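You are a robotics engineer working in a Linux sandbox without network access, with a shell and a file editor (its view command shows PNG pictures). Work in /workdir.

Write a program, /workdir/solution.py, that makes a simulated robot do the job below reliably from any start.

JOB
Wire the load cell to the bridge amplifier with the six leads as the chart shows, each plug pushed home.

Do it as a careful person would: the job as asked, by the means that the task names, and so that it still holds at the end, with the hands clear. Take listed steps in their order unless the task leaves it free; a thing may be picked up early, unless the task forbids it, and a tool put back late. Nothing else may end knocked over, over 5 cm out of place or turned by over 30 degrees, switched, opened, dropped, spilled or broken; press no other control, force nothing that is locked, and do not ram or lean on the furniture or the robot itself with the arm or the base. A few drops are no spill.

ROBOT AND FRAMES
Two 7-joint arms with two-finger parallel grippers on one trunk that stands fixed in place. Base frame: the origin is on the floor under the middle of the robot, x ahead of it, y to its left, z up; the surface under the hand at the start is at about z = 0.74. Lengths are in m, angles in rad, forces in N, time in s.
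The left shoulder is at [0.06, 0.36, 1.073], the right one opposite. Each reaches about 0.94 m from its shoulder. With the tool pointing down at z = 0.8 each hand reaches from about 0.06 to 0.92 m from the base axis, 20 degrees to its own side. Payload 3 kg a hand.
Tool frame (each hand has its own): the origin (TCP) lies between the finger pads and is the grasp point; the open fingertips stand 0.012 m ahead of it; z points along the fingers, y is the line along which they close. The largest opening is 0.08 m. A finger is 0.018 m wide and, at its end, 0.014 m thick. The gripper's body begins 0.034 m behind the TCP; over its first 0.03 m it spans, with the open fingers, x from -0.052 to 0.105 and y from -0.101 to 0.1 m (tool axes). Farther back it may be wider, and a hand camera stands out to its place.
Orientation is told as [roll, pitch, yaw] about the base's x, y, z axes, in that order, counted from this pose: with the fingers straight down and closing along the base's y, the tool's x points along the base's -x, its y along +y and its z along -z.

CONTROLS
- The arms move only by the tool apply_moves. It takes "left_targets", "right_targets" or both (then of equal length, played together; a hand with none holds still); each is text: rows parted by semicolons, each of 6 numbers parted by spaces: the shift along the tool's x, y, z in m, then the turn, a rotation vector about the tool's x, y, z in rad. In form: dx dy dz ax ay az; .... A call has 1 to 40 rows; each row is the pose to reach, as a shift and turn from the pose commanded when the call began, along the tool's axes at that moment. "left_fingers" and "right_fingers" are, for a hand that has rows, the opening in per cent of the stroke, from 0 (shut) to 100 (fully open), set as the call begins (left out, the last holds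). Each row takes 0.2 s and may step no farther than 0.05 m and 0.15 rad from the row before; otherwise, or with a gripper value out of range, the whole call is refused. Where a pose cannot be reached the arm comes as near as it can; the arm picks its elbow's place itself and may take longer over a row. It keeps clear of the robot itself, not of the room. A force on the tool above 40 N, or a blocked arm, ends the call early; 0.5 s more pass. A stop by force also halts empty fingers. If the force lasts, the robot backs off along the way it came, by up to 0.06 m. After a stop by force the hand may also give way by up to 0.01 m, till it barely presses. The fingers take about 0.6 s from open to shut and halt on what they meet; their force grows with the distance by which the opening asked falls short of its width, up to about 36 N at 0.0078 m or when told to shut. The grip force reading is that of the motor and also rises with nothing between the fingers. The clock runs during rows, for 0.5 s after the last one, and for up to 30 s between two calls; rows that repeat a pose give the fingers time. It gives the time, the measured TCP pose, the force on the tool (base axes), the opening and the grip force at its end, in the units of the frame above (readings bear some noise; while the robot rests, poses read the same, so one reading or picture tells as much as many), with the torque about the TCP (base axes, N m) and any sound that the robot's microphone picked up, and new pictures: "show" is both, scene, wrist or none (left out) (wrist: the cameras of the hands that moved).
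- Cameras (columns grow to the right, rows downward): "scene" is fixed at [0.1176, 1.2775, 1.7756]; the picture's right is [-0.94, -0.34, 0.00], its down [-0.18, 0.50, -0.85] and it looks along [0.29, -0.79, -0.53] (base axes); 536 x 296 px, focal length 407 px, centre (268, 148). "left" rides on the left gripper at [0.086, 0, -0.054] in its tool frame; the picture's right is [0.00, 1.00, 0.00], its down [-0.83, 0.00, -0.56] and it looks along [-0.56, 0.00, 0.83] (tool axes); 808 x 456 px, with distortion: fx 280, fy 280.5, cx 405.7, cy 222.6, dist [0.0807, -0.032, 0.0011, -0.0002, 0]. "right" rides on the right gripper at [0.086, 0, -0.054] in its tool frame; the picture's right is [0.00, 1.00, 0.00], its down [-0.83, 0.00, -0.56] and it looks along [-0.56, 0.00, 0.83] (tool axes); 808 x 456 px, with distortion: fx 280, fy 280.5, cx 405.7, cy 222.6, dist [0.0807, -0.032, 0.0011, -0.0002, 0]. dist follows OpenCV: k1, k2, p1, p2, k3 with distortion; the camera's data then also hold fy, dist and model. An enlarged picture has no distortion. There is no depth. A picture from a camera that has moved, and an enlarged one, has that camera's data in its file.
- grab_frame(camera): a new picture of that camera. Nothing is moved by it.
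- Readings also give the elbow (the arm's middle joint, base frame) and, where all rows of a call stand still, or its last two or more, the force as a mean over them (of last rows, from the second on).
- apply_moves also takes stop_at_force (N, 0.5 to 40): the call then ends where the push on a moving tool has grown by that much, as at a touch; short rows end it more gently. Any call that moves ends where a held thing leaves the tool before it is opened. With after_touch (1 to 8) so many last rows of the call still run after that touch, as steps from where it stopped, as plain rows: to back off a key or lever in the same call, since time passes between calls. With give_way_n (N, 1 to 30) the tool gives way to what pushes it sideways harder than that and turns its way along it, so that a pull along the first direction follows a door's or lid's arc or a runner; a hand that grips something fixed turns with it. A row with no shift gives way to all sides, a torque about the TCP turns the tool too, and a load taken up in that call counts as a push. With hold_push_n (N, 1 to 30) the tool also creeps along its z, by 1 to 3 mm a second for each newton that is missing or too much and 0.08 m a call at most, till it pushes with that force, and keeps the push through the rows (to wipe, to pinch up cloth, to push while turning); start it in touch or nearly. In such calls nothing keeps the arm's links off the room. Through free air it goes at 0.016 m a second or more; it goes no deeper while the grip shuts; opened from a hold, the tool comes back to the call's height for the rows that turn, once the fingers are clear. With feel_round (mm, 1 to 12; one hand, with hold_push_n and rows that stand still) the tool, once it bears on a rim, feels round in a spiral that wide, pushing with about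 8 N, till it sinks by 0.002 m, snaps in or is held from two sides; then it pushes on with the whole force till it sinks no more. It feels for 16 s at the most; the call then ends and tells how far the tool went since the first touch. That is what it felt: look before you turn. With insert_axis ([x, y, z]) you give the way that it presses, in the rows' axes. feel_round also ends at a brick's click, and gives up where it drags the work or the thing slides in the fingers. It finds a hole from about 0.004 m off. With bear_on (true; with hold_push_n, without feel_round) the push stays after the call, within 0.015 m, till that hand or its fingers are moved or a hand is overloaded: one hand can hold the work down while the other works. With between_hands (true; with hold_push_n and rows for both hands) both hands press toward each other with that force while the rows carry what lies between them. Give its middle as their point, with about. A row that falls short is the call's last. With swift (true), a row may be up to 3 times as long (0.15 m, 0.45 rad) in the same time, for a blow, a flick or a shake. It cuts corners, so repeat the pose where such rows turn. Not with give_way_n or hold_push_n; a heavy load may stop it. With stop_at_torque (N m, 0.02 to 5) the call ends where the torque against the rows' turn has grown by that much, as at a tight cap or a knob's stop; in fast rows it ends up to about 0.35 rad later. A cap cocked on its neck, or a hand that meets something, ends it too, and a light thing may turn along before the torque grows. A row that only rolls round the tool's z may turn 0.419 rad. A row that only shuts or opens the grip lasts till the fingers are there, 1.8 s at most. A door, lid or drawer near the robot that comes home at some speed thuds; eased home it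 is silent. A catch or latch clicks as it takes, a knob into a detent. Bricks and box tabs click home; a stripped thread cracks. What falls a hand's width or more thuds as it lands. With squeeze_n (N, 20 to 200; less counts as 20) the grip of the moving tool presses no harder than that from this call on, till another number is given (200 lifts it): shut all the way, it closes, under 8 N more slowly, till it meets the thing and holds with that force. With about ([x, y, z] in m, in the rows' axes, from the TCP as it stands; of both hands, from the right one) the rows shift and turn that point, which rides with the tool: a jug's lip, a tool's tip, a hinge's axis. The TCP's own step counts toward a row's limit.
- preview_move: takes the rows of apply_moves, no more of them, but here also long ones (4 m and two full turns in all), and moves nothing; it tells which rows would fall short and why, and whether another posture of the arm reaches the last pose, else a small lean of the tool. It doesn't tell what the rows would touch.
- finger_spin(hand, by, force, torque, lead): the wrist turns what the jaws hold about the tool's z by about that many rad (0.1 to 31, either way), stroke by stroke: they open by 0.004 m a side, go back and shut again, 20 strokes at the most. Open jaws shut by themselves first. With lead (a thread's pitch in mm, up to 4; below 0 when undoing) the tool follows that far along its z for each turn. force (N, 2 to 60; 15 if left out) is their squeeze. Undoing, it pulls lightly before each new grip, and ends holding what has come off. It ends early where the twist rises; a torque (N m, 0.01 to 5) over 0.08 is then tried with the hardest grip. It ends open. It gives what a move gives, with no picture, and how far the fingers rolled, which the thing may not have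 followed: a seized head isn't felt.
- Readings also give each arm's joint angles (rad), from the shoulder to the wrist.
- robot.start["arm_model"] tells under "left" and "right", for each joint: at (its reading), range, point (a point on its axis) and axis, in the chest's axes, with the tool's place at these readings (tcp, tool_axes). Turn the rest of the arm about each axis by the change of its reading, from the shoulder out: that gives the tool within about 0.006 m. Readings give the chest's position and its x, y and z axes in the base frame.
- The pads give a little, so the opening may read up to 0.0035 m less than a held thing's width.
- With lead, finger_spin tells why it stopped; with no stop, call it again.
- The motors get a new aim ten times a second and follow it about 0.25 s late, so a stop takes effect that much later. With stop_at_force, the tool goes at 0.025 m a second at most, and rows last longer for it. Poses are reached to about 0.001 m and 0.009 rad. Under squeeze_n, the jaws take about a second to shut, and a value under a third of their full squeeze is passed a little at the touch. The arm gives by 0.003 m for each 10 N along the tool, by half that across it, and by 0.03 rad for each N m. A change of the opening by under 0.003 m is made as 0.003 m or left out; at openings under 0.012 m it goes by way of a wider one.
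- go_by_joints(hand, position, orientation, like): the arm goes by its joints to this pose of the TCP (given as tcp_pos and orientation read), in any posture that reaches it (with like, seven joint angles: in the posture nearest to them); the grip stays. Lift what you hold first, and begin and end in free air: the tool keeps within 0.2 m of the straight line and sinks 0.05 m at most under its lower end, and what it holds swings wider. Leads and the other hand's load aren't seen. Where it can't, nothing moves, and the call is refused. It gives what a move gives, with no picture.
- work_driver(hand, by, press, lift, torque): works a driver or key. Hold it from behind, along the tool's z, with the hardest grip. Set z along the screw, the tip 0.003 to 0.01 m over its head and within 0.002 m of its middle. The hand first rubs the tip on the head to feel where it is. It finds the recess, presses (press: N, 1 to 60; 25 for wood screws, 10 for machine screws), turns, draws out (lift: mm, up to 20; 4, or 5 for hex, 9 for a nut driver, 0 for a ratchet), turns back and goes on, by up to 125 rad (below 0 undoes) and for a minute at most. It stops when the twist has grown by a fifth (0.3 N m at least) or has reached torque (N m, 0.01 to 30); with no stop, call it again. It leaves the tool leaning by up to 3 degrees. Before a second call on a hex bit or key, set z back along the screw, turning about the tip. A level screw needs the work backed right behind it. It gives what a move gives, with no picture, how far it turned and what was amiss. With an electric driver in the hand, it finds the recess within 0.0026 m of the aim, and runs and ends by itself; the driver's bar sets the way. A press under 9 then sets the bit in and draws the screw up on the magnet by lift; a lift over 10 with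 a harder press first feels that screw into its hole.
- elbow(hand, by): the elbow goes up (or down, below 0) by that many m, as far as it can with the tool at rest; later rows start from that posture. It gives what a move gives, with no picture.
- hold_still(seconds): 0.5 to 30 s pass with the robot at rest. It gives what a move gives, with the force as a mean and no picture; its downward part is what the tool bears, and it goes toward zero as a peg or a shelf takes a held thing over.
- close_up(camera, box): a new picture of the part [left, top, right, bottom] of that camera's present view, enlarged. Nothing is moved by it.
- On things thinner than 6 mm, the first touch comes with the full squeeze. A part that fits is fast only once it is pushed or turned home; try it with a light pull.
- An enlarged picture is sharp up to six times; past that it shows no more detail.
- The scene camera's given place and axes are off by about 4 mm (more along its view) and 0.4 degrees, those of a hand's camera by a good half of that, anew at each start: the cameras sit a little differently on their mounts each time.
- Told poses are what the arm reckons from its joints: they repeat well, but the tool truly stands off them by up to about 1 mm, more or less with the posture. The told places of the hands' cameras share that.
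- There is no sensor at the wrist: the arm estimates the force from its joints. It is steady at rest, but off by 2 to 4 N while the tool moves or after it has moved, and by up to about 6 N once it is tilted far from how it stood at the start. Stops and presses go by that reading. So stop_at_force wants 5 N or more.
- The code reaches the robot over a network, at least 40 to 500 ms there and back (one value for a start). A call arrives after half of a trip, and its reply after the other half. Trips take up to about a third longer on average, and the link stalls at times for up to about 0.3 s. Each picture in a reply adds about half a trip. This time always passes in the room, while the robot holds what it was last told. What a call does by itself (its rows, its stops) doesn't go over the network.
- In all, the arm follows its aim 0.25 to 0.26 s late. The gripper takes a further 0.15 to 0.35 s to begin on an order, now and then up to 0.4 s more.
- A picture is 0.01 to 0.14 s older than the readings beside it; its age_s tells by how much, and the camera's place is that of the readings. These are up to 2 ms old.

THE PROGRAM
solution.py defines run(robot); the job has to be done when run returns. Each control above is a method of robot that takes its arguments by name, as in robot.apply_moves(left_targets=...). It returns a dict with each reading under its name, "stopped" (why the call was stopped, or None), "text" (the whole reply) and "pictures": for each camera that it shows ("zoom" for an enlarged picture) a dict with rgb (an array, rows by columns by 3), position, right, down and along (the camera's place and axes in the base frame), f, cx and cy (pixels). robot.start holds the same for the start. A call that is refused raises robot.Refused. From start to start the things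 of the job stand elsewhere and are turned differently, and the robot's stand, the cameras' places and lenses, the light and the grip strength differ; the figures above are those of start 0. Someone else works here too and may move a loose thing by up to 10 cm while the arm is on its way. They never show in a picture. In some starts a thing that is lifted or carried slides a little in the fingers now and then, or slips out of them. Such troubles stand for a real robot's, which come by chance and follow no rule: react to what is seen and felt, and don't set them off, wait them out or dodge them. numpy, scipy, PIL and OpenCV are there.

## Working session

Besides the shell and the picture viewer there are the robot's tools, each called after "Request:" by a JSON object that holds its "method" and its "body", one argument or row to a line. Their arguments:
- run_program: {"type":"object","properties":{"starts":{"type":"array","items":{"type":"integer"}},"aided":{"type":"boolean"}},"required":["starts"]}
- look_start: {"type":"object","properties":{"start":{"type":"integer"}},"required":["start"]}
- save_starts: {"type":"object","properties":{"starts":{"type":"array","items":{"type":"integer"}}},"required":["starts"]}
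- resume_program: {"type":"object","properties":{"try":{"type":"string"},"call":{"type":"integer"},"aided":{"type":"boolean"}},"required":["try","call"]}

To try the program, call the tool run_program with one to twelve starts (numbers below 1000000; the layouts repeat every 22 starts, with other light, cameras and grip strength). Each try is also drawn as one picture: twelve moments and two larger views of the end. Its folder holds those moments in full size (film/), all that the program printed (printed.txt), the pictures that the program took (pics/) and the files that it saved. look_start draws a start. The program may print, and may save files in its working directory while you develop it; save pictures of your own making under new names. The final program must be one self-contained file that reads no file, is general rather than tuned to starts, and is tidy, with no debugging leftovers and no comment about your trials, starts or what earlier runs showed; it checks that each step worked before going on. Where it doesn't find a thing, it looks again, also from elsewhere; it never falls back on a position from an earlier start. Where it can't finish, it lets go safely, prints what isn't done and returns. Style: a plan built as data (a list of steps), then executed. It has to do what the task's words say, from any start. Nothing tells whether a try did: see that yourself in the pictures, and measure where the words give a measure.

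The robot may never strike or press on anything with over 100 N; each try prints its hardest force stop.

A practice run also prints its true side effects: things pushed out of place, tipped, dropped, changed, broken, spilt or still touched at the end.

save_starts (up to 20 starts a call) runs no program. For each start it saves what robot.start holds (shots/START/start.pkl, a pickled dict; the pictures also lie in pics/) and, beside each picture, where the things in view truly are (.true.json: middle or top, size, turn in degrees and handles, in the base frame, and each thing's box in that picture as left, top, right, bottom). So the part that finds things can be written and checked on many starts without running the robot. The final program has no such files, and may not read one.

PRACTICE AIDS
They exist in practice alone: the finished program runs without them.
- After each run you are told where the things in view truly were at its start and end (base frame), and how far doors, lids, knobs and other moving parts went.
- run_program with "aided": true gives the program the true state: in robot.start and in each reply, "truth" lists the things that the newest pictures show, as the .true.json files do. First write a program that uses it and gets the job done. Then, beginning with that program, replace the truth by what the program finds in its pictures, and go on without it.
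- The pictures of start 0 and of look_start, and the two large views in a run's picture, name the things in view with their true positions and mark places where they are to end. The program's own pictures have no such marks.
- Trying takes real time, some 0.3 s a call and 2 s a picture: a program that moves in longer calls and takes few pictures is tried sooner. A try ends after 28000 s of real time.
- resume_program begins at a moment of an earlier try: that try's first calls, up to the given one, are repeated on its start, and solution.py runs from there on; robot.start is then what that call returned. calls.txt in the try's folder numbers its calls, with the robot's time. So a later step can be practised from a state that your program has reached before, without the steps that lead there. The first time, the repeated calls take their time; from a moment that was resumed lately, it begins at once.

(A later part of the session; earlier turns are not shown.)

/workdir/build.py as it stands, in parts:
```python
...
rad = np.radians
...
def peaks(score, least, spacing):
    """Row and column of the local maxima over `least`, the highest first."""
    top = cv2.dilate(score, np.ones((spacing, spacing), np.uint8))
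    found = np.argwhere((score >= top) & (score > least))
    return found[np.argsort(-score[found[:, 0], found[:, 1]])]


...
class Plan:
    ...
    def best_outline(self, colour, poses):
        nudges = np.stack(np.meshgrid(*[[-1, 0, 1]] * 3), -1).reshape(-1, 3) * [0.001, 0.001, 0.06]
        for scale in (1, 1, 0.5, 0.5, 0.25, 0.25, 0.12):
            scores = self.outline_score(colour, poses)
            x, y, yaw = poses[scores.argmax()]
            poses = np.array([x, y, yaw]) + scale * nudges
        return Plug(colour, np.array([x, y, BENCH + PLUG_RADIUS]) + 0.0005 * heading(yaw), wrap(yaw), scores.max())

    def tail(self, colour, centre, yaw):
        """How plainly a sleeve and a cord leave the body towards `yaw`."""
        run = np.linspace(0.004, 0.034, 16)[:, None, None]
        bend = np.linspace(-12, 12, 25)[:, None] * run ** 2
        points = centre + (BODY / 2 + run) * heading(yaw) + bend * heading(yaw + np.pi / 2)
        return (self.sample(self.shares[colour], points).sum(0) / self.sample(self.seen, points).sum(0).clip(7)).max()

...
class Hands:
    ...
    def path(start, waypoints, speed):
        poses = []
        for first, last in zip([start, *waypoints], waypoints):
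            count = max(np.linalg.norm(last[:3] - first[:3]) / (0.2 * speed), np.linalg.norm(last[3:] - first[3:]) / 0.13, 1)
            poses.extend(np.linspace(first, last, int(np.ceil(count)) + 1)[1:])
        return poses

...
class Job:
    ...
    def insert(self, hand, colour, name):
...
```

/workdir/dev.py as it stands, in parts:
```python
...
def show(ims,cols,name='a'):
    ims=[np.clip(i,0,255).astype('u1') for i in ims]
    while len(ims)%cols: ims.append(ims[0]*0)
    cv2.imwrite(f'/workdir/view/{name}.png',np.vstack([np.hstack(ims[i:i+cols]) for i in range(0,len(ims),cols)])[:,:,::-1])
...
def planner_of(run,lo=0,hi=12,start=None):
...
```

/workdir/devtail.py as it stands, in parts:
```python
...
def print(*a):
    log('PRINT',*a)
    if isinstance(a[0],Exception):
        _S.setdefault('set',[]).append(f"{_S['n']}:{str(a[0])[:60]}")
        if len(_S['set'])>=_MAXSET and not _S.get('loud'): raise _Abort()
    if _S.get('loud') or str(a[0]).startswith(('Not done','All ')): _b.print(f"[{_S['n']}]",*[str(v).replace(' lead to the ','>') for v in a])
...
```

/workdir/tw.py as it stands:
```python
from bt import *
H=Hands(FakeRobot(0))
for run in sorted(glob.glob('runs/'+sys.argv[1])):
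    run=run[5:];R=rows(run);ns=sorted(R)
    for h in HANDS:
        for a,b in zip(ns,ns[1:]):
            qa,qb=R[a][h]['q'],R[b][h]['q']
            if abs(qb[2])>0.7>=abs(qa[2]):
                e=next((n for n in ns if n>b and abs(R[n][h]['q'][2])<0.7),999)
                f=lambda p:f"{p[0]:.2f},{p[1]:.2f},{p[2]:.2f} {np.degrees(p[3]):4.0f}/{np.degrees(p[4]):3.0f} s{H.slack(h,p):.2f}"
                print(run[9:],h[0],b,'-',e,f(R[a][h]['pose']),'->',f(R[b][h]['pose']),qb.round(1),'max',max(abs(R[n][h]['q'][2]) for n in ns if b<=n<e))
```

```bash
cd /workdir && cat src/65_held.py src/68_plugging.py
```

```text
# ---------------------------------------------------------------- a plug between the fingers

# In the tool frame, y towards the viewer: the outer face of the near fingertip, and the edges of the two dark pads.
FINGERTIP = 0.001 * np.array([(x, 19.3, z) for x, z in ((-8.9, -5), (-8.9, 9.3), (-6, 12), (6, 12), (8.9, 9.3), (8.9, -5))])
PAD_EDGES = 0.001 * np.array([((9, 14.6, -5.6), (9, 14.6, 8)), ((9, -14.6, -5.6), (9, -14.6, 0)),
                              ((9, -14.6, -5.6), (7, -14.6, -5.6)), ((7, -14.6, -5.6), (5, -14.6, -5.6))])

# Places along a plug's pin, body, sleeve and cord, and the radius at each.
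PROFILE = 0.001 * np.r_[np.linspace((17.5, 1.85), (26, 1.85), 7), np.linspace((-13.5, 6), (13.5, 6), 16),
                        np.linspace((-15.7, 3.8), (-22.5, 2.7), 7), [(-24.5, 1.8), (-26, 1.8)]]


def outline_contrast(picture, points, normals, shifts):
    """How plainly the picture has edges along an outline, for each of its shifts."""
    moved = points + shifts[:, None]
    inner, outer = (np.log(picture.sample(moved + gap * normals) + 12) for gap in (-0.0003, 0.0003))
    contrast = np.tanh(np.linalg.norm(inner - outer, axis=-1) / 0.3)
    return np.where(picture.sample(moved, picture.hidden) > 0, 0.45, contrast).mean(1)


def spread(first, second, reaches, step):
    """Shifts on a grid along two directions."""
    a, b = np.meshgrid(*(np.arange(-reach, reach + step / 2, step) for reach in reaches))
    return a.reshape(-1, 1) * first + b.reshape(-1, 1) * second


def tie_to_fingers(picture, tool):
    """Shift a picture of the other hand till that hand's fingers are where its arm has them; hide the near one."""
    axes = attitude(*tool[3:])
    sight = picture.position - tool[:3]
    axes = axes * [1, np.sign(sight @ axes[:, 1]), 1]
    first, last = (tool[:3] + np.r_[ends, PAD_EDGES[:, i]] @ axes.T for i, ends in enumerate((FINGERTIP[:-1], FINGERTIP[1:])))
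    normals = np.tile([unit(np.cross(run, sight)) for run in last - first], (6, 1))
    shifts = spread(axes[:, 0], axes[:, 2], (0.004, 0.004), 0.00015)
    scores = outline_contrast(picture, np.linspace(first, last, 8)[1:-1].reshape(-1, 3), normals, shifts)
    picture.position = picture.position - shifts[np.argmax(scores - ((shifts / 0.015) ** 2).sum(1))]
    finger = np.r_[FINGERTIP, FINGERTIP - [0, 0, 0.02]] * [1.07, 1, 1.05]
    picture.hide(tool[:3] + np.r_[finger, finger - [0, 0.014, 0]] @ axes.T)


def plug_outline(middle, axis, eye):
    """Points and outward normals along the outline of a plug that is seen from the side and a little behind."""
    across = unit(np.cross(axis, middle - eye))
    flanks = np.array([across, -across])[:, None]
    turn = np.linspace(0.7, np.pi - 0.7, 8)[:, None]
    ends = [middle + along * axis + radius * (np.cos(turn) * across + np.sin(turn) * bulge)
            for along, radius, bulge in ((0.0146, 0.0055, np.cross(axis, across)), (0.0263, 0.00185, axis))]
    points = np.concatenate([*(middle + PROFILE[:, :1] * axis + PROFILE[:, 1:] * flanks), *ends])
    return points, np.concatenate([*np.repeat(flanks, len(PROFILE), 1), *[0.5 * np.cos(turn) * across + axis] * 2])


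def held_plug(picture, tool):
    """How a plug lies in the fingers, seen from the side: its shift and pitch against a good grip, and how plainly."""
    picture.rgb = cv2.GaussianBlur(picture.rgb, (0, 0), 1.2)
    tie_to_fingers(picture, tool)
    ahead, _, up = level = attitude(0, TILT) @ attitude(*tool[3:]).T
    middle = tool[:3] + GRIP_BEHIND * ahead - GRIP_HEIGHT * up
    best = (0, np.zeros(3), 0.0)
    for pitches, reaches, step in ((np.arange(-30, 30.1, 1.2), (0.008, 0.004), 0.0004), (np.arange(-1.5, 1.6, 0.25), (0.0008, 0.0006), 0.0001)):
        shifts = best[1] + spread(ahead, up, reaches, step)
        for pitch in best[2] + rad(pitches):
            outline = plug_outline(middle, np.cos(pitch) * ahead + np.sin(pitch) * up, picture.position)
            scores = outline_contrast(picture, *outline, shifts)
            if scores.max() > best[0]:
                best = scores.max(), shifts[scores.argmax()], pitch
    return np.r_[level @ best[1], best[2]], best[0]


# ---------------------------------------------------------------- pushing a plug home

PUSH = 8.5                                      # less than it takes to shift the amplifier
TWIST = rad(11)
SWAY = np.array([0.55, 1, 0.55, 0, -0.55, -1, -0.55, 0])
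FIRM_LIE = np.array([0, 0, 0.002, rad(-6)])     # deeper in the fingers than a plug can be taken off the bench
STAYS = 0.007                                   # a plug that is this near home stays in when it is let go


class Plugging:
    """One plug's way into its socket.

    Pushed straight, a plug goes so stiffly that the light amplifier would slide off. So it is twisted to and fro
    about its pin under a gentle push, while the hand gives way sideways.
    """

    def __init__(self, hands, hand, boxes, name, index):
        self.hands, self.hand, self.box, self.index = hands, hand, boxes[name], index
        self.obstacles = [replace(box, filled=box.filled - {index}) if box is self.box else box for box in boxes.values()]
        self.socket = self.box.sockets()[index]
        self.axes = np.array([self.box.inward, self.box.leftward, UP])
        self.snaps, self.unloaded = hands.heard.count("snap"), hands.force(hand)

    @property
    def pose(self):
        return self.hands.pose(self.hand)

    @property
    def snapped(self):
        return self.hands.heard.count("snap") > self.snaps

    @property
    def push(self):
        return self.axes @ (self.unloaded - self.hands.force(self.hand))

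    def move(self, *waypoints, **options):
        return self.hands.move(self.hand, *waypoints, **options)

    def rolled(self, start, roll):
        """The pose turned about the socket's axis to this roll."""
        turn = Rotation.from_rotvec((roll - start[5]) * self.box.inward)
        return pose(self.socket + turn.apply(start[:3] - self.socket), start[3], start[4], roll)

    def short_of(self, home):
        return self.axes @ (self.rolled(home, self.pose[5]) - self.pose)[:3]

    def swing(self, start):
        """The middle and the reach of the twisting for which the hand has room at this pose."""
        def clear(roll):
            points = hand_points(self.rolled(start, roll))
            return points[:, 2].min() > BENCH + 0.004 and all(box.distance(points).min() > 0.001 for box in self.obstacles)

        rolls = [roll for roll in rad(np.arange(-23, 24, 2)) if clear(roll)] or [start[5]]
        reach = min(TWIST, np.ptp(rolls) / 2)
        return np.clip(0, rolls[0] + reach, rolls[-1] - reach), reach

    def twisting(self, step, middle, reach):
        """Poses that make a step (inward, leftward, up) while they roll the plug to and fro."""
        return [shifted(self.rolled(self.pose, roll), share * np.dot(step, self.axes))
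                for share, roll in zip(np.linspace(0.3, 1, len(SWAY)), middle + reach * SWAY)]

    def home(self, lie):
        """The tool's pose with the plug home, rolled away from what stands beside the socket."""
        level = socket_pose(self.box, self.index, lie)
        return self.rolled(level, self.swing(level)[0])

    def settle(self, target):
        """Close in on a pose, against the friction in the joints."""
        for share in (1, 0.7):
            self.move(self.pose + share * (target - self.pose), speed=0.006)
        self.unloaded = self.hands.force(self.hand)

    def feed(self, home):
        """Work the plug on till it snaps in, misses the hole, slides in the fingers or leaves the hand no room."""
        trace = []
        for _ in range(22):
            (gap, _, low), (push, aside, _) = self.short_of(home), self.push
            middle, reach = self.swing(shifted(self.pose, 0.002 * self.box.inward))
            trace.append(f"{gap*1000:.1f}:{push:.0f}" + (f"({np.degrees(middle):.0f}~{np.degrees(reach):.0f})" if abs(middle) > 0.01 or reach < TWIST - 0.01 else ""))
            if self.snapped or gap > PIN - 0.003 and push > 7 or gap < -0.005 or reach < rad(4) or abs(aside) > 11:
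                break
            advance = np.clip(0.0005 * (PUSH + 1 - push), -0.001, 0.002)
            sway = (middle, reach) if gap < PIN - 0.003 else (home[5], 0)
            if not self.move(*self.twisting([advance, -0.0002 * aside * (push > 4), 0.6 * (low + 0.0003)], *sway)):
                break
        log("  push", *trace, "SNAP" if self.snapped else "NO", self.push.round(1), low)

    def enter(self, home):
        """Bring the pin into the hole and feed it; tells whether it is far enough in to be let go."""
        inward = self.box.inward
        if self.move(shifted(home, 0.02 * UP - (PIN + 0.008) * inward), shifted(home, -(PIN + 0.007) * inward), speed=0.05):
            self.settle(shifted(home, -(PIN + 0.004) * inward))
            self.move(shifted(home, (0.002 - PIN) * inward), speed=0.012)
            self.feed(home)
        return self.snapped or self.short_of(home)[0] < STAYS

    def take_anew(self):
        """Grip a plug that droops in the socket, level it and feed it; tells whether there was one."""
        home = self.home(FIRM_LIE)
        level = shifted(home, -0.004 * self.box.inward)
        drooped = level + pose(-0.0014 * UP, tilt=rad(3))
        self.move(opening=0.018)
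        self.move(shifted(drooped, (self.pose - drooped)[2] / 2 * UP), drooped, speed=0.02)
        self.settle(drooped)
        self.move(opening=0)
        found = self.hands.opening(self.hand) > 0.009
        if found:
            self.move(level, speed=0.003)
            self.feed(home)
        return found

    def withdraw(self, home):
        """Work the pin out again, but rather leave it than drag the instrument along; tells whether it is out."""
        for _ in range(8):
            if self.short_of(home)[0] > PIN + 0.002:
                return True
            self.move(*self.twisting([-np.clip(0.0005 * (PUSH + self.push[0]), 0, 0.004), 0, 0], *self.swing(self.pose)))
        return False
```

```bash
cd /workdir && cat src/70_job.py
```

```text
# ---------------------------------------------------------------- the job

# Places (x, y to the hand's own side, z) and tilts from which the hands' cameras survey the bench.
LOOKOUTS = [((0.53, 0.22, 1.15), rad(-20)), ((0.45, 0.28, 1.12), rad(-25)), ((0.64, 0.34, 1.08), rad(-10))]
BOX_SIDE = {"cell": 1, "amplifier": -1}
CREEP = 0.003       # speed of fingertips that bear on an instrument
SEARCH = [(0, 0), (0, 0.0015), (0.0013, -0.0008), (-0.0013, -0.0008)]     # leftward and upward from a socket's middle


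class Job:
    def __init__(self, robot):
        self.hands = Hands(robot)
        self.boxes = {}
        self.bench = None
        self.order = list(COLOURS)
        self.pinned = {}
        self.stuck = []
        self.seated = set()
        self.tried = []

    def socket(self, colour, name):
        """Index of the socket that the chart gives a lead on this instrument."""
        cell, _, amplifier = CHART[COLOURS.index(colour)]
        return LABELS[name].index(cell if name == "cell" else amplifier)

    def open_ends(self, colour):
        return [name for name in LABELS if (colour, name) not in self.seated]

    # ---- moving

    def route(self, hand, target):
        """Waypoints that bring a hand to a pose over everything on the bench."""
        start = self.hands.pose(hand)
        return [shifted(end, max(TRAVEL - end[2], 0) * UP) for end in (start, target)] + [target]

    def anchor(self, colour, name):
        """Where the cord leaves a plug that is in its socket."""
        return self.boxes[name].sockets()[self.socket(colour, name)] - 0.05 * self.boxes[name].inward

    def go(self, hand, *waypoints, **options):
        if not self.hands.move(hand, *waypoints, **options):
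            raise Setback("a move was stopped: " + self.hands.reply["stopped"])

    def reached(self, hand, target):
        miss = self.hands.pose(hand) - target
        return np.linalg.norm(miss[:3]) < 0.01 and abs(miss[3:]).max() < 0.06

    def travel(self, targets, **options):
        if not self.hands.move_both({hand: self.route(hand, target) for hand, target in targets.items()}, **options):
            raise Setback("a move was stopped: " + self.hands.reply["stopped"])
        for hand, target in targets.items():
            if not self.reached(hand, target):
                raise Setback(f"the {hand} arm fell short")

    def stand(self, place, tilt):
        targets = {hand: camera_pose(np.multiply(place, [1, SIDE[hand], 1]), 0, tilt) for hand in HANDS}
        if any(self.hands.twisted(hand) for hand in HANDS):
            self.park()
        self.travel(targets, opening=STROKE)

    def park(self):
        """Put down what the hands still hold, and take them well clear of the work."""
        hands = self.hands
        for hand in sorted(HANDS, key=hands.holds):
            if hands.holds(hand):
                here = hands.pose(hand)
                if here[2] > BENCH + 0.045:
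                    hands.move(hand, *self.route(hand, pose([min(here[0], 0.6), here[1], TRAVEL], *here[3:])), speed=0.1)
                self.put_down(hand)
            if not self.reached(hand, PARKED[hand]):
                any(hands.move(hand, *self.route(hand, PARKED[hand]), speed=speed) for speed in (0.2, 0.05))
            if hands.twisted(hand) or not self.reached(hand, PARKED[hand]):
                log("untwist", hand, hands.pose(hand))
                hands.untwist(hand, PARKED[hand])

    # ---- looking

    def picture(self, hand, around=None):
        picture = self.hands.picture(hand, around)
        for box in self.boxes.values():
            for low, high in box.blocks():
                picture.hide(box.world(corners(low - 0.001, high + 0.001)))
        return picture

    def locate(self, picture, name):
        """Find an instrument in a picture: where it was last seen, or else anywhere."""
        known = self.boxes.get(name)
        box = known and fit_box(known, picture)
        if not box or np.linalg.norm(box.middle - known.middle) > 0.004:
            guesses = box, known and fit_box(known, picture, reach=0.016), find_box(picture, name)
            fits = [fit for guess in guesses if guess and (fit := fit_box(guess, picture))]
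            box = max(fits, key=lambda fit: fit.rings, default=None)
        if box:
            if known and np.linalg.norm(box.middle - known.middle) > 0.002: log("box", name, box.middle - known.middle, np.degrees(box.yaw - known.yaw))
            self.boxes[name] = replace(box, filled=known.filled) if known else box
        return box

    def find_instruments(self):
        """Look at both panels; gives the picture of each."""
        found = set()
        for place in ((0.52, 0.17, 0.93), (0.48, 0.22, 0.95), (0.56, 0.15, 0.92)):
            self.stand(place, rad(25))
            pictures = [self.hands.picture(hand) for hand in HANDS]
            found |= {name for name, picture in zip(LABELS, pictures) if self.locate(picture, name)}
            if len(found) == len(LABELS):
                return dict(zip(LABELS, pictures))
        raise Setback("the instruments were not found")

    def plans(self, lookout):
        self.stand(*lookout)
        return [Plan(self.picture(hand), (0.62, 0.0), (0.36, 0.72), 0.0015) for hand in HANDS]

    def planner(self, survey):
        anchors = {colour: self.anchor(colour, name) for colour, name in self.seated}
        return Planner(self.hands, self.boxes, survey, self.bench, anchors, self.tried)

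    def map_bench(self):
        """See where the bench is bare and which leads run under an instrument. Those nearest the panels go first."""
        survey = Survey([plan for lookout in LOOKOUTS[::-1] for plan in self.plans(lookout)])
        self.bench = survey.seen
        planner, plugs = self.planner(survey), {colour: survey.plugs(colour)[:2] for colour in COLOURS}
        for colour in COLOURS:
            if len(plugs[colour]) == 2 and (name := planner.pinning(plugs[colour])):
                self.pinned[colour] = name
        middle = np.mean([box.middle for box in self.boxes.values()], 0)
        self.order.sort(key=lambda colour: max((np.linalg.norm(plug.centre - middle) for plug in plugs[colour]), default=1))
        log("order", self.order)

    def find_lead(self, colour):
        """Survey the bench, from more and more places, till the lead's loose plugs are seen."""
        plans, wanted = [], len(self.open_ends(colour))
        for lookout in LOOKOUTS:
            plans += self.plans(lookout)
            survey = Survey(plans)
            plugs = [plug for plug in survey.plugs(colour) if plug.score > 0.33][:wanted]
            if len(plugs) == wanted and plugs[-1].score > 0.47:
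                break
        if not plugs:
            raise Setback(f"no loose {colour} plug is in sight")
        return self.planner(survey), plugs

    # ---- taking hold and letting go

    def aim(self, grip):
        """The grip's pose, corrected by a close look from over it."""
        middle = grip.pose[:3] * [1, 1, 0] + BENCH * UP
        plan = Plan(self.picture(grip.hand, middle + corners([-0.06, -0.06, 0], [0.06, 0.06, 0])), middle, 0.06, 0.0005)
        if grip.tail:
            points, _ = Survey([plan]).cord(grip.plug.colour)
            aside = heading(grip.pose[3] + np.pi / 2)
            near = points[(abs((points - middle) @ heading(grip.pose[3])) < 0.007) & (abs((points - middle) @ aside) < 0.012)]
            if len(near):
                return shifted(grip.pose, np.median((near - middle) @ aside) * aside)
        else:
            for plug in plan.plugs(grip.plug.colour):
                if np.linalg.norm(plug.centre - grip.plug.centre) < 0.018 and abs(wrap(plug.yaw - grip.plug.yaw)) < rad(20):
                    return self.hands.unwound(grip.hand, plug_pose(plug, grip.backward, grip.pose[4], grip.skew))
        raise Setback(f"the {grip.plug.colour} lead is not where it was seen")

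    def take(self, planner, grip):
        hands, hand = self.hands, grip.hand
        self.tried.append(grip)
        self.travel({**PARKED, hand: shifted(grip.pose, 0.125 * UP + 0.015 * heading(grip.pose[3]))}, opening=grip.opening)
        target = self.aim(grip)
        if planner.room(target) < 0.003:
            target[3] = grip.pose[3]
        if planner.room(target) < 0.001:
            raise Setback(f"there is no room for the hand at the {grip.plug.colour} lead")
        hands.move(hand, shifted(target, 0.09 * UP), shifted(target, 0.018 * UP), speed=0.1)
        hands.move(hand, target, speed=0.012, stop_at_force=6)
        if hands.pose(hand)[2] > target[2] + 0.006:
            raise Setback(f"the fingers did not get down to the {grip.plug.colour} lead")
        hands.move(hand, opening=0)
        least, most = (0.001, 0.0055) if grip.tail else (0.009, 0.0125)
        if not least < hands.opening(hand) < most:
            hands.move(hand, opening=grip.opening)
            raise Setback(f"the fingers did not close on the {grip.plug.colour} lead alone")

    def let_go(self, hand, away=0):
        self.hands.move(hand, opening=0.02)
        self.hands.move(hand, shifted(self.hands.pose(hand), 0.04 * UP + away), speed=0.08)

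    def put_down(self, hand):
        here = self.hands.pose(hand)
        self.hands.move(hand, shifted(here, (lowest(here[4]) + 0.002 - here[2]) * UP), speed=0.012, stop_at_force=6)
        self.let_go(hand)

    def lift(self, grip, *waypoints):
        """Raise a lead gently; if it catches on something, put it back."""
        start = self.hands.pose(grip.hand)
        if not self.hands.move(grip.hand, *waypoints, stop_at_force=10):
            if self.hands.holds(grip.hand):
                self.go(grip.hand, shifted(start, min(self.hands.pose(grip.hand)[2] - start[2], 0.14) * UP), shifted(start, 0.012 * UP), speed=0.1)
                self.put_down(grip.hand)
            raise Setback(f"the {grip.plug.colour} lead did not come up freely")

    def laying_down(self, planner, grip, yaw, drapes=()):
        return planner.laying_down(grip, yaw, BOX_SIDE[self.open_ends(grip.plug.colour)[0]], drapes)

    def lay_down(self, grip, over, down):
        """Bring the plug of the held lead to a bare place and let go."""
        start, height = self.hands.pose(grip.hand), max(over[2], TRAVEL)
        self.lift(grip, *(shifted(end, (height - end[2]) * UP) for end in (start, over)))
        self.go(grip.hand, over, shifted(down, 0.012 * UP), speed=0.1)
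        self.put_down(grip.hand)

    def relocate(self, planner, grips, drapes=()):
        """Lay a plug elsewhere, by the best grip with which that can be done."""
        for grip in sorted(grips, key=lambda grip: grip.cost)[:25]:
            if poses := self.laying_down(planner, grip, grip.pose[3], drapes):
                log("relocate", grip)
                self.take(planner, grip)
                return self.lay_down(grip, *poses)
        raise Setback("no hand can get at a lead")

    def lay_out(self, planner, grip, name, curl):
        """Hoist a lead by the plug that is meant for this instrument, and lay its other plug ready."""
        hand, colour = grip.hand, grip.plug.colour
        over, lowered = planner.laying_out(grip, curl, self.anchor(colour, name))
        start = self.hands.pose(hand)
        self.lift(grip, shifted(start, 0.14 * UP), shifted((2 * start + over) / 3, 0.2 * UP), over)
        for target in (lowered, pose([0.52, 0.1 * SIDE[hand], 1.0], 0, TILT)):
            self.go(hand, target, speed=0.1)
            if not self.hands.twisted(hand) or self.hands.untwist(hand, target):    # hoisting may turn the shoulder over
                break
        self.hands.untwist(hand, shifted(self.hover(colour, name), 0.135 * UP - 0.08 * self.boxes[name].inward))

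    # ---- getting ready

    def draw_out(self, planner, plugs, box):
        """Lean the instrument with the right hand while the left one draws the lead out from under it."""
        hands, colour = self.hands, plugs[0].colour
        near, far = sorted(plugs, key=lambda plug: box.local(plug.centre)[0])
        bend = box.local((near.at(-0.19) + far.at(-0.19)) / 2)
        ways = [tipping_poses(box, way) for way in ((1, -1) if bend[0] < 0.06 else (-1, 1)) if (box.name, way) in TIPPING_HOLDS]
        ways = [way for way in ways if all(hands.slack("right", target) > 0 for target in way)]
        grips = [grip for plug in plugs for grip in planner.any_grips(plug) if grip.hand == "left"]
        if not (ways and grips):
            raise Setback(f"no hand can get at the {colour} lead")
        clear, touching, leaning = ways[self.stuck.count(colour) % len(ways)]
        grip = min(grips, key=lambda grip: grip.cost - 2 * grip.backward + 1.5 * (grip.plug is far))
        start, end, rest = planner.drawing_out(grip, near if grip.plug is far else far, box)
        log("draw out", plugs, grip, end[:2], rest[:2], bend, len(ways))
        self.take(planner, grip)
        self.go("left", start, speed=0.05)
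        for share in (0.07, 0.14, 0.21, 0.28):
            if hands.crowded("right", shifted(clear, 0.05 * UP + 0.01 * box.leftward), clear, leaning):
                hands.move("left", start + share * (end - start), stop_at_force=7)
        self.travel({"right": shifted(clear, 0.05 * UP)}, opening=0)
        self.go("right", clear, speed=0.02, stop_at_force=8)
        any(hands.move("right", *route, speed=CREEP, stop_at_force=30) for route in ([touching, leaning], [leaning]))
        drawn = hands.move("left", end, stop_at_force=8)
        log("drawn", drawn, hands.pose("left") - end, hands.force("left"), hands.force("right"))
        any(hands.move("right", *route, speed=CREEP) for route in ([touching, clear], [clear], [clear]))
        self.go("right", shifted(clear, 0.03 * UP), speed=0.01)
        self.travel({"right": PARKED["right"]})
        if drawn:
            del self.pinned[colour]
        else:
            self.stuck.append(colour)
        hands.move("left", rest if drawn else (start + hands.pose("left")) / 2, speed=0.05)
        self.put_down("left")

    def free(self, colour):
        if colour in self.pinned:
            planner, plugs = self.find_lead(colour)
            if len(plugs) < 2:
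                raise Setback(f"only one {colour} plug is in sight")
            self.draw_out(planner, plugs, self.boxes[self.pinned[colour]])
            self.find_instruments()
            self.map_bench()
        if colour in self.pinned:
            raise Setback(f"the {colour} lead still runs under the {self.pinned[colour]}")

    def make_room(self, name):
        """Push back the other instrument's near end if it stands so far forward that it is in the hand's way."""
        other = next(other for other in LABELS if other != name)
        index = 5 if BOX_SIDE[name] > 0 else 0
        for _ in range(3):
            box, near = self.boxes[name], self.boxes[other]
            ahead = -box.local(near.at(0, BOX_SIDE[name] * BOX_WIDTH / 2, 0))[0]
            if ahead < 0.012 or Plugging(self.hands, "right", self.boxes, name, index).swing(socket_pose(box, index, FIRM_LIE))[1] > rad(10.5):
                return
            before, clear, *stroke = (pushing_pose(near, BOX_SIDE[name] * 0.1, distance)
                                      for distance in (-0.03, -0.009, *np.arange(0, ahead - 0.003, 0.2 * CREEP)))
            stroke = [target for target in stroke if box.distance(hand_points(target)).min() > 0.001] or [clear]
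            log("push back", other, ahead, len(stroke) * 0.2 * CREEP)
            self.travel({**PARKED, "right": shifted(before, (TRAVEL - before[2]) * UP)}, opening=0)
            self.go("right", before, clear, stop_at_force=8)
            self.hands.move("right", stroke[0], stroke[-1], speed=CREEP, stop_at_force=30)
            log("pushed", self.hands.force("right"))
            self.hands.move("right", shifted(self.hands.pose("right"), -0.007 * near.inward), speed=2 * CREEP)
            self.go("right", before, speed=0.05)
            self.find_instruments()
        raise Setback(f"the {other} is still in the way")

    def drape(self, colour):
        return [self.anchor(colour, name) for name in LABELS]

    def clear_way(self, rank):
        """See that each later lead has a plug beyond the ground on which this one will fall."""
        if len(self.open_ends(self.order[rank])) < 2:
            return
        survey = None
        for later, colour in enumerate(self.order[rank + 1:], rank + 1):
            survey = survey or Survey(self.plans(LOOKOUTS[0]))
            plugs = survey.plugs(colour)[:len(self.open_ends(colour))]
            if plugs and all(overhung(plug.centre, self.drape(self.order[rank])) > 0 for plug in plugs):
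                planner, survey = self.planner(survey), None
                log("clear", plugs)
                self.relocate(planner, [grip for plug in plugs for grip in planner.any_grips(plug)],
                              [self.drape(earlier) for earlier in self.order[rank:later]])

    # ---- plugging in

    def hover(self, colour, name):
        box = self.boxes[name]
        return shifted(socket_pose(box, self.socket(colour, name)), 0.04 * UP - (PIN + 0.025) * box.inward)

    def look_at(self, hand, name):
        if not self.locate(self.hands.picture(hand), name):
            raise Setback(f"the {name} is not where it was seen")
        return self.boxes[name]

    def approach(self, hand, colour, name):
        """Carry a plug to over its socket, and see that the instrument still stands there."""
        for _ in range(3):
            hover = self.hover(colour, name)
            self.travel({hand: shifted(hover, (TRAVEL - hover[2]) * UP)}, speed=0.15)
            self.look_at(hand, name)
            if np.linalg.norm((self.hover(colour, name) - hover)[:3]) < 0.01:
                return
        raise Setback(f"the {name} does not stay in one place")

    def lie(self, hand):
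        """See how the plug lies in the fingers, with the other hand's camera beside it."""
        hands, here = self.hands, self.hands.pose(hand)
        watcher, side, fits = OTHER[hand], -SIDE[hand], []
        for behind in (0.125, 0.15):
            place = here[:3] - behind * heading(here[3]) + 0.32 * heading(here[3] + side * np.pi / 2)
            place = [place[0], max(place[1], RIGHTMOST), TRAVEL + 0.02]
            self.travel({watcher: camera_pose(place, here[3] - side * rad(65), rad(38))}, opening=STROKE)
            fits.append(held_plug(hands.picture(watcher, here[:3] + corners([-0.035, 0, -0.035], [0.05, 0, 0.02])), here))
            log("lie", np.r_[fits[-1][0][:3] * 1000, np.degrees(fits[-1][0][3])].round(1), fits[-1][1])
            if fits[-1][1] > 0.58:
                break
        return max(fits, key=lambda fit: fit[1])[0]

    def insert(self, hand, colour, name):
        self.approach(hand, colour, name)
        for leftward, upward in SEARCH:
            self.go(hand, self.hover(colour, name), speed=0.06)
            lie, box = self.lie(hand), self.look_at(hand, name)
            if not (self.hands.holds(hand) and rad(17) < TILT - lie[3] < rad(49)):
                raise Setback(f"the {colour} plug does not lie well in the fingers")
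            plugging = Plugging(self.hands, hand, self.boxes, name, self.socket(colour, name))
            home = shifted(plugging.home(lie), leftward * box.leftward + upward * UP)
            box.filled |= {plugging.index}
            if plugging.enter(home) or not plugging.withdraw(home):
                return self.finish(plugging, colour)
        raise Setback(f"the {colour} plug did not go into its socket")

    def finish(self, plugging, colour):
        """See that a plug that stands in its socket goes home, and let go of it."""
        box = plugging.box
        for _ in range(3):
            if plugging.snapped or not plugging.take_anew():
                break
        if plugging.snapped:
            self.seated.add((colour, box.name))
        self.let_go(plugging.hand, -0.015 * box.inward)
        if not plugging.snapped:
            raise Setback(f"the {colour} plug did not go home")

    def ways_to_plug(self, planner, plugs, ends):
        """Cost, grip, instrument and curl of each way to take one of these plugs straight to its socket."""
        for plug, other in zip(plugs, plugs[::-1]):
            curl = planner.curl(plug, other) if other is not plug else 0
            for grip in planner.plug_grips(plug):
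                for name in ends:
                    home = socket_pose(self.boxes[name], self.socket(plug.colour, name))
                    strain = planner.strain(grip.hand, home)
                    if strain < 1 and (grip.hand == "right" or home[1] > RIGHTMOST + 0.29):
                        yield grip.cost + strain + 1.5 * (curl == BOX_SIDE[name]), grip, name, curl or -BOX_SIDE[name]

    def connect(self, rank):
        """Plug in both ends of a lead; where neither plug lies handy, lay one anew."""
        colour = self.order[rank]
        for _ in range(7):
            ends = self.open_ends(colour)
            if not ends:
                return
            planner, plugs = self.find_lead(colour)
            log(colour, plugs)
            ways = list(self.ways_to_plug(planner, plugs, ends))
            handy = [way for way in ways if way[1].cost < 2]
            if not handy:
                grips = [grip for plug in plugs for grip in planner.any_grips(plug)]
                handy = [way for way in ways if way[1].cost <= min(grip.cost for grip in grips)]
            if not handy:
                self.relocate(planner, grips)
                continue
            _, grip, name, curl = min(handy, key=lambda way: way[0])
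            log("direct", name, grip, "twisted" * (curl == BOX_SIDE[name]))
            self.take(planner, grip)
            try:
                if len(ends) == 2:
                    self.lay_out(planner, grip, name, curl)
                else:
                    self.lift(grip, shifted(self.hands.pose(grip.hand), 0.12 * UP))
                self.insert(grip.hand, colour, name)
            except Setback as trouble:
                log("trouble", trouble)
                if self.hands.holds(grip.hand) and (poses := self.laying_down(planner, grip, self.hands.pose(grip.hand)[3])):
                    self.lay_down(grip, *poses)
                raise
        raise Setback(f"the {colour} lead did not come to lie handy")

    # ---- checking

    def press_home(self, colour, name):
        """Take hold of a plug that stands in its socket, and push it."""
        hands, index = self.hands, self.socket(colour, name)
        hand = max(HANDS, key=lambda hand: hands.slack(hand, socket_pose(self.boxes[name], index)))
        self.travel({**PARKED, hand: self.hover(colour, name)}, opening=0.02, speed=0.1)
        self.look_at(hand, name)
        self.finish(Plugging(hands, hand, self.boxes, name, index), colour)

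    def inspect(self):
        """Strike off the plugs that have left their sockets, and press those that were not heard to go home."""
        for name, picture in self.find_instruments().items():
            box = self.boxes[name]
            box.filled = frozenset(index for index in box.filled if not vacant(picture, box, index))
        standing = {(colour, name) for colour in COLOURS for name in LABELS if self.socket(colour, name) in self.boxes[name].filled}
        self.seated &= standing
        log("inspect", len(standing), len(self.seated), self.hands.heard.count("snap"), self.hands.heard.count("pop"))
        for end in sorted(standing - self.seated):
            self.press_home(*end)

    def attempt(self, step, *arguments):
        """Carry out a step of the plan; after a setback, clear the hands, look round and begin the step anew."""
        for again in (False, True, True, True):
            try:
                if again:
                    self.park()
                    self.inspect()
                step(*arguments)
                return True
            except (Setback, self.hands.robot.Refused) as trouble:
                print(trouble)
        return False


def run(robot):
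    job = Job(robot)
    wiring = [(step, rank) for rank in range(len(CHART)) for step in (job.clear_way, job.connect)]
    plan = [(job.find_instruments,), (job.map_bench,),
            *((job.free, colour) for colour in COLOURS), *((job.make_room, name) for name in LABELS),
            *wiring, (job.inspect,), *wiring, (job.inspect,)]
    for step in plan:
        if not job.attempt(*step) and job.bench is None:
            break
    job.attempt(job.park)
    missing = [f"{colour} lead to the {name}" for colour in COLOURS for name in job.open_ends(colour)]
    print("Not done: " + ", ".join(missing) if missing else "All twelve plugs are home.")
```

```bash
cd /workdir && cat /tmp/tw.py; cat dev.py; cat devtail.py; cat devres.py
```

```text
import sys;sys.path.insert(0,'/workdir')
from dev import *
Grip.__repr__=lambda g:f"<{g.hand} {g.pose[0]:.3f},{g.pose[1]:.3f} {np.degrees(g.pose[3]):.0f}d/{np.degrees(g.pose[4]):.0f} cost {g.cost:.2f} tail {g.tail:.2f} {'back' if g.backward else ''}>"
ims=[]
for run,n,c in [('054_start120',396,'yellow'),('054_start120',467,'yellow'),('054_start120',127,'black'),('051_start26',343,'red')]:
    pl,ps=planner_of(run,n,n+1,start=int(run[9:])%22)
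    pg=pl.survey.plugs(c);print(pg)
    gs=sorted([g for p in pg[:2] if p.score>.33 for g in pl.any_grips(p)],key=lambda g:g.cost);print(*gs[:4],sep='\n')
    pts,yaws=pl.survey.cord(c);print(np.percentile([pl.girth(c,pose(p,y),0.016) for p,y in zip(pts,yaws)],[5,10,15,30,50,70,90])*1000)
    m=pts.mean(0);X,Y=np.meshgrid(m[0]+np.arange(0.15,-0.15,-0.0007),m[1]+np.arange(0.15,-0.15,-0.0007),indexing='ij');G=np.stack([X,Y,X*0+0.746],-1)
    im=ps[int(m[1]<0)].sample(G).copy();im[pl.survey.sample(pl.bodies,G)>0.5]*=np.array([1,0.6,1],'f4')
    px=lambda p:(int((m[1]+0.15-p[1])/0.0007),int((m[0]+0.15-p[0])/0.0007))
    for p in pg[:2]: cv2.arrowedLine(im,px(p.at(-.015)),px(p.at(.03)),(0,0,255),1)
    for p in finger_ground(gs[0].pose,gs[0].opening/2,gs[0].opening).reshape(-1,3): cv2.circle(im,px(p),0,(255,255,255))
    ims.append(im)
show(ims,4)
import glob,pickle,json,time,sys
exec(compile(''.join(open(f).read() for f in sorted(glob.glob('/workdir/src/*.py'))),'/workdir/build.py','exec'))
open('/workdir/build.py','w').write(''.join(open(f).read() for f in sorted(glob.glob('/workdir/src/*.py'))))
np.set_printoptions(precision=4,suppress=True,linewidth=200)
def L(f): return pickle.load(open(f,'rb'))
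def P(f,cal=False):
    d=L(f)
    if 'error' in d: return Picture(d,d['error'],d['tool'])
    return Picture(d,mount_error(d,0.08),tool_pose(d)[1]) if cal else Picture(d)
def show(ims,cols,name='a'):
    ims=[np.clip(i,0,255).astype('u1') for i in ims]
    while len(ims)%cols: ims.append(ims[0]*0)
    cv2.imwrite(f'/workdir/view/{name}.png',np.vstack([np.hstack(ims[i:i+cols]) for i in range(0,len(ims),cols)])[:,:,::-1])
def Q(f):
    d=L(f);p=Picture.__new__(Picture);p.__dict__.update(d);p.rgb=cv2.imdecode(d['rgb'],1).astype('f4');p.hidden=cv2.imdecode(d['hidden'],0)
    p.boxes={k:Box(**v) for k,v in d['boxes'].items()};p.file=f;return p
def log(*a): print(*a)
Plug.__repr__=lambda p:f"<{p.colour} {p.centre[0]:.3f},{p.centre[1]:.3f} {np.degrees(p.yaw):.0f}d s{p.score:.2f}>"
class FakeRobot:
    def __init__(s,i): s.start=L(f'/workdir/shots/{i}/start.pkl')
def planner_of(run,lo=0,hi=12,start=None):
    fs=[f for f in sorted(glob.glob(f'/workdir/runs/{run}/p*plans_*.pk')) if lo<=int(f.split('/')[-1][1:5])<=hi]
    ps=[Q(f) for f in fs]
    for p in ps:
        for box in p.boxes.values():
            for low, high in box.blocks(): p.hide(box.world(corners(low - 0.001, high + 0.001)))
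    sv=Survey([Plan(p,(0.62,0.0),(0.36,0.72),0.0015) for p in ps])
    i=int(run.split('start')[1].split('_')[0]) if start is None else start
    return Planner(Hands(FakeRobot(i if i<40 else i%22)),ps[-1].boxes,sv,sv.seen,{},[]),ps


import time as _time, pickle as _pickle, builtins as _b
np.set_printoptions(precision=4, suppress=True, linewidth=200, legacy='1.25')
_T0=_time.time(); _S={'n':0,'t':0,'pics':0}; _F=open('log.txt','w'); _J=open('joints.txt','w')
_MAXSET=7
class _Abort(Exception): pass
def log(*a):
    _b.print(f"[{_S['n']} {_S['t']:.0f}s]",*[round(float(v),4) if isinstance(v,(float,np.floating)) else v for v in a],file=_F,flush=True)
def print(*a):
    log('PRINT',*a)
    if isinstance(a[0],Exception):
        _S.setdefault('set',[]).append(f"{_S['n']}:{str(a[0])[:60]}")
        if len(_S['set'])>=_MAXSET and not _S.get('loud'): raise _Abort()
    if _S.get('loud') or str(a[0]).startswith(('Not done','All ')): _b.print(f"[{_S['n']}]",*[str(v).replace(' lead to the ','>') for v in a])
Plug.__repr__=lambda p:f"<{p.colour} {p.centre[0]:.3f},{p.centre[1]:.3f} {np.degrees(p.yaw):.0f}d s{p.score:.2f}>"
Grip.__repr__=lambda g:f"<{g.hand} {g.pose[0]:.3f},{g.pose[1]:.3f} {np.degrees(g.pose[3]):.0f}d/{np.degrees(g.pose[4]):.0f} cost {g.cost:.2f} tail {g.tail:.2f} {'back' if g.backward else ''}>"
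class _Proxy:
    def __init__(s,r): s.r=r; s.start=r.start; s.Refused=r.Refused
    def __getattr__(s,k):
        f=getattr(s.r,k)
        def g(**kw):
            o=f(**kw); _S['n']+=1; _S['t']=o.get('time',_S['t']); _S['last']=o
            if 'left_elbow' in o: _b.print(_S['n'],*[f"{h} {o[h+'_tcp_pos']} {o[h+'_orientation']} e{o[h+'_elbow']} q{o[h+'_joint angles']} f{o[h+'_wrist_force']} w{o[h+'_grip_width']}" for h in HANDS],file=_J,flush=True)
            h=[l for l in o['text'].splitlines() if l.startswith('heard')]
            if o.get('stopped') or (h and 'snap' not in h[0]): log('   !',o.get('stopped'),h)
            return o
        return g
_picture=Hands.picture
def _pic(s,hand,around=None):
    p=_picture(s,hand,around); d=dict(p.__dict__); d['rgb']=cv2.imencode('.png',d['rgb'].astype('u1'))[1]; d['hidden']=cv2.imencode('.png',d['hidden'])[1]
    d.update(hand=hand,pose=s.pose(hand),opening=s.opening(hand),truth=_S['last'].get('truth'),boxes={k:dict(v.__dict__) for k,v in _S['job'].boxes.items()},seated=set(_S['job'].seated))
    import sys; fr=sys._getframe(1)
    while fr.f_code.co_name in ('picture','<listcomp>','<dictcomp>'): fr=fr.f_back
    _pickle.dump(d,open(f"p{_S['n']:04d}_{fr.f_code.co_name}_{hand[0]}{'' if around is None else 'z'}.pk",'wb'))
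    return p
Hands.picture=_pic
_init=Job.__init__
def _ji(s,r): _S['job']=s; _init(s,r)
Job.__init__=_ji
_run=run
def run(robot):
    try: _run(_Proxy(robot))
    except _Abort: _b.print('ABORT')
    finally:
        if 'job' in _S: j=_S['job'];_b.print(len(j.seated),'seated',j.hands.heard.count('snap'),j.hands.heard.count('pop'),_S.get('set'))
        log('real',_time.time()-_T0,'cpu',_time.process_time())
def revive(robot,folder,call):
    """dev: rebuild the Job of an earlier try from its newest picture before that call"""
    import glob,pickle,json,re
    f=[g for g in sorted(glob.glob(f'/workdir/runs/{folder}/p0*.pk')+glob.glob(f'/workdir/runs/{folder}/p1*.pk')) if int(g.split('/')[-1][1:5])<=call+1][-1]
    d=pickle.load(open(f,'rb'))
    s0=pickle.load(open('/workdir/shots/0/start.pkl','rb'))
    pics={}
    folder=sorted(glob.glob(f"/workdir/runs/*_{folder.split('_')[1]}/pics/000_left.json"))[-1].split('/')[-3]
    for h in HANDS:
        pics[h]=json.load(open(f'/workdir/runs/{folder}/pics/000_{h}.json'));pics[h]['rgb']=cv2.imread(f'/workdir/runs/{folder}/pics/000_{h}.png')[:,:,::-1]
    now=robot.start if 'left_tcp_pos' in robot.start else robot.hold_still(seconds=0.5)
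    robot.start={**s0,'pictures':pics}
    _S['n']=call;_S['loud']=1
    job=Job(robot);job.hands.reply=now
    job.boxes={k:Box(**v) for k,v in d['boxes'].items()};job.seated=set(d['seated'])
    return job
```

```bash
cd /workdir && cat > /tmp/tw2.py <<'E'
import sys;sys.path.insert(0,'/workdir')
from dev import *
pl,ps=planner_of('054_start120',396,397,start=10)
tr=[t for p in ps for t in (p.truth or []) if 'yellow' in str(t.get('name'))]
print([(t['name'],t.get('centre')) for t in tr])
ims=[]
for plan,p in zip(pl.survey.plans,ps):
    size=7;b=cv2.blur(plan.shares['yellow'],(size,size))
    pk=peaks(b,0.4,15)
    around = np.stack(np.meshgrid(np.linspace(-0.009, 0.009, 7), [-0.002, 0, 0.002],np.arange(0, 2 * np.pi, rad(10))), -1).reshape(-1, 3)
    ahead, aside, yaw = around.T
    around = np.stack([ahead * np.cos(yaw) - aside * np.sin(yaw), ahead * np.sin(yaw) + aside * np.cos(yaw), yaw], -1)
    for r,c in pk:
        g=plan.best_outline('yellow',around+plan.grid[r,c]*[1,1,0]);print(plan.grid[r,c],b[r,c],g,[plan.tail('yellow',g.centre,g.yaw+t) for t in (0,np.pi)])
    if len(pk):
        r,c=pk[0];s=np.s_[r-30:r+30,c-30:c+30]
        ims+=[cv2.resize(x[::-1,::-1],(420,420),interpolation=cv2.INTER_NEAREST) for x in (plan.rgb[s],np.dstack([plan.shares['yellow'][s]*255]*2+[plan.seen[s]*120.]))]
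show(ims,2)
E
python /tmp/tw2.py
```

```text
[('yellow lead', [0.513, 0.066, 0.747]), ('yellow plug', [0.432, 0.179, 0.746]), ('yellow plug', [0.446, 0.184, 0.746]), ('yellow lead', [0.513, 0.066, 0.747]), ('yellow plug', [0.432, 0.179, 0.746]), ('yellow plug', [0.446, 0.184, 0.746])]
[0.4385 0.1755 0.746 ] 0.99284947 <yellow 0.440,0.177 -103d s0.48> [np.float32(0.0032306027), np.float32(0.02571596)]
[0.5255 0.0435 0.746 ] 0.75303286 <yellow 0.525,0.032 80d s0.36> [np.float32(3.300097e-08), np.float32(0.00049290806)]
[0.4625 0.138  0.746 ] 0.74134606 <yellow 0.461,0.140 120d s0.42> [np.float32(0.899225), np.float32(0.83311445)]
[0.5045 0.072  0.746 ] 0.72972065 <yellow 0.503,0.073 -32d s0.35> [np.float32(0.13560374), np.float32(0.00023472516)]
[0.542 0.03  0.746] 0.5977242 <yellow 0.538,0.029 3d s0.31> [np.float32(0.007801787), np.float32(0.000805684)]
[ 0.5495 -0.009   0.746 ] 0.49989775 <yellow 0.557,-0.011 176d s0.26> [np.float32(0.0006310415), np.float32(0.059079394)]
[0.5315 0.012  0.746 ] 0.49771777 <yellow 0.528,0.021 -50d s0.30> [np.float32(0.3332445), np.float32(0.14942235)]
[0.4415 0.1695 0.746 ] 0.9995216 <yellow 0.439,0.174 -180d s0.52> [np.float32(0.00058651494), np.float32(0.0015383092)]
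[0.5    0.0765 0.746 ] 0.70064074 <yellow 0.493,0.086 112d s0.34> [np.float32(0.44085577), np.float32(0.14008278)]
[0.4625 0.135  0.746 ] 0.67724496 <yellow 0.460,0.140 -64d s0.33> [np.float32(0.75813794), np.float32(0.886956)]
[0.5195 0.0585 0.746 ] 0.62272084 <yellow 0.528,0.057 -180d s0.25> [np.float32(0.0009443965), np.float32(0.0021764156)]
[0.551 0.042 0.746] 0.5313711 <yellow 0.544,0.047 -51d s0.22> [np.float32(0.19653578), np.float32(0.13442114)]
[0.566 0.033 0.746] 0.42875737 <yellow 0.573,0.027 -29d s0.20> [np.float32(0.0), np.float32(0.5718764)]
```

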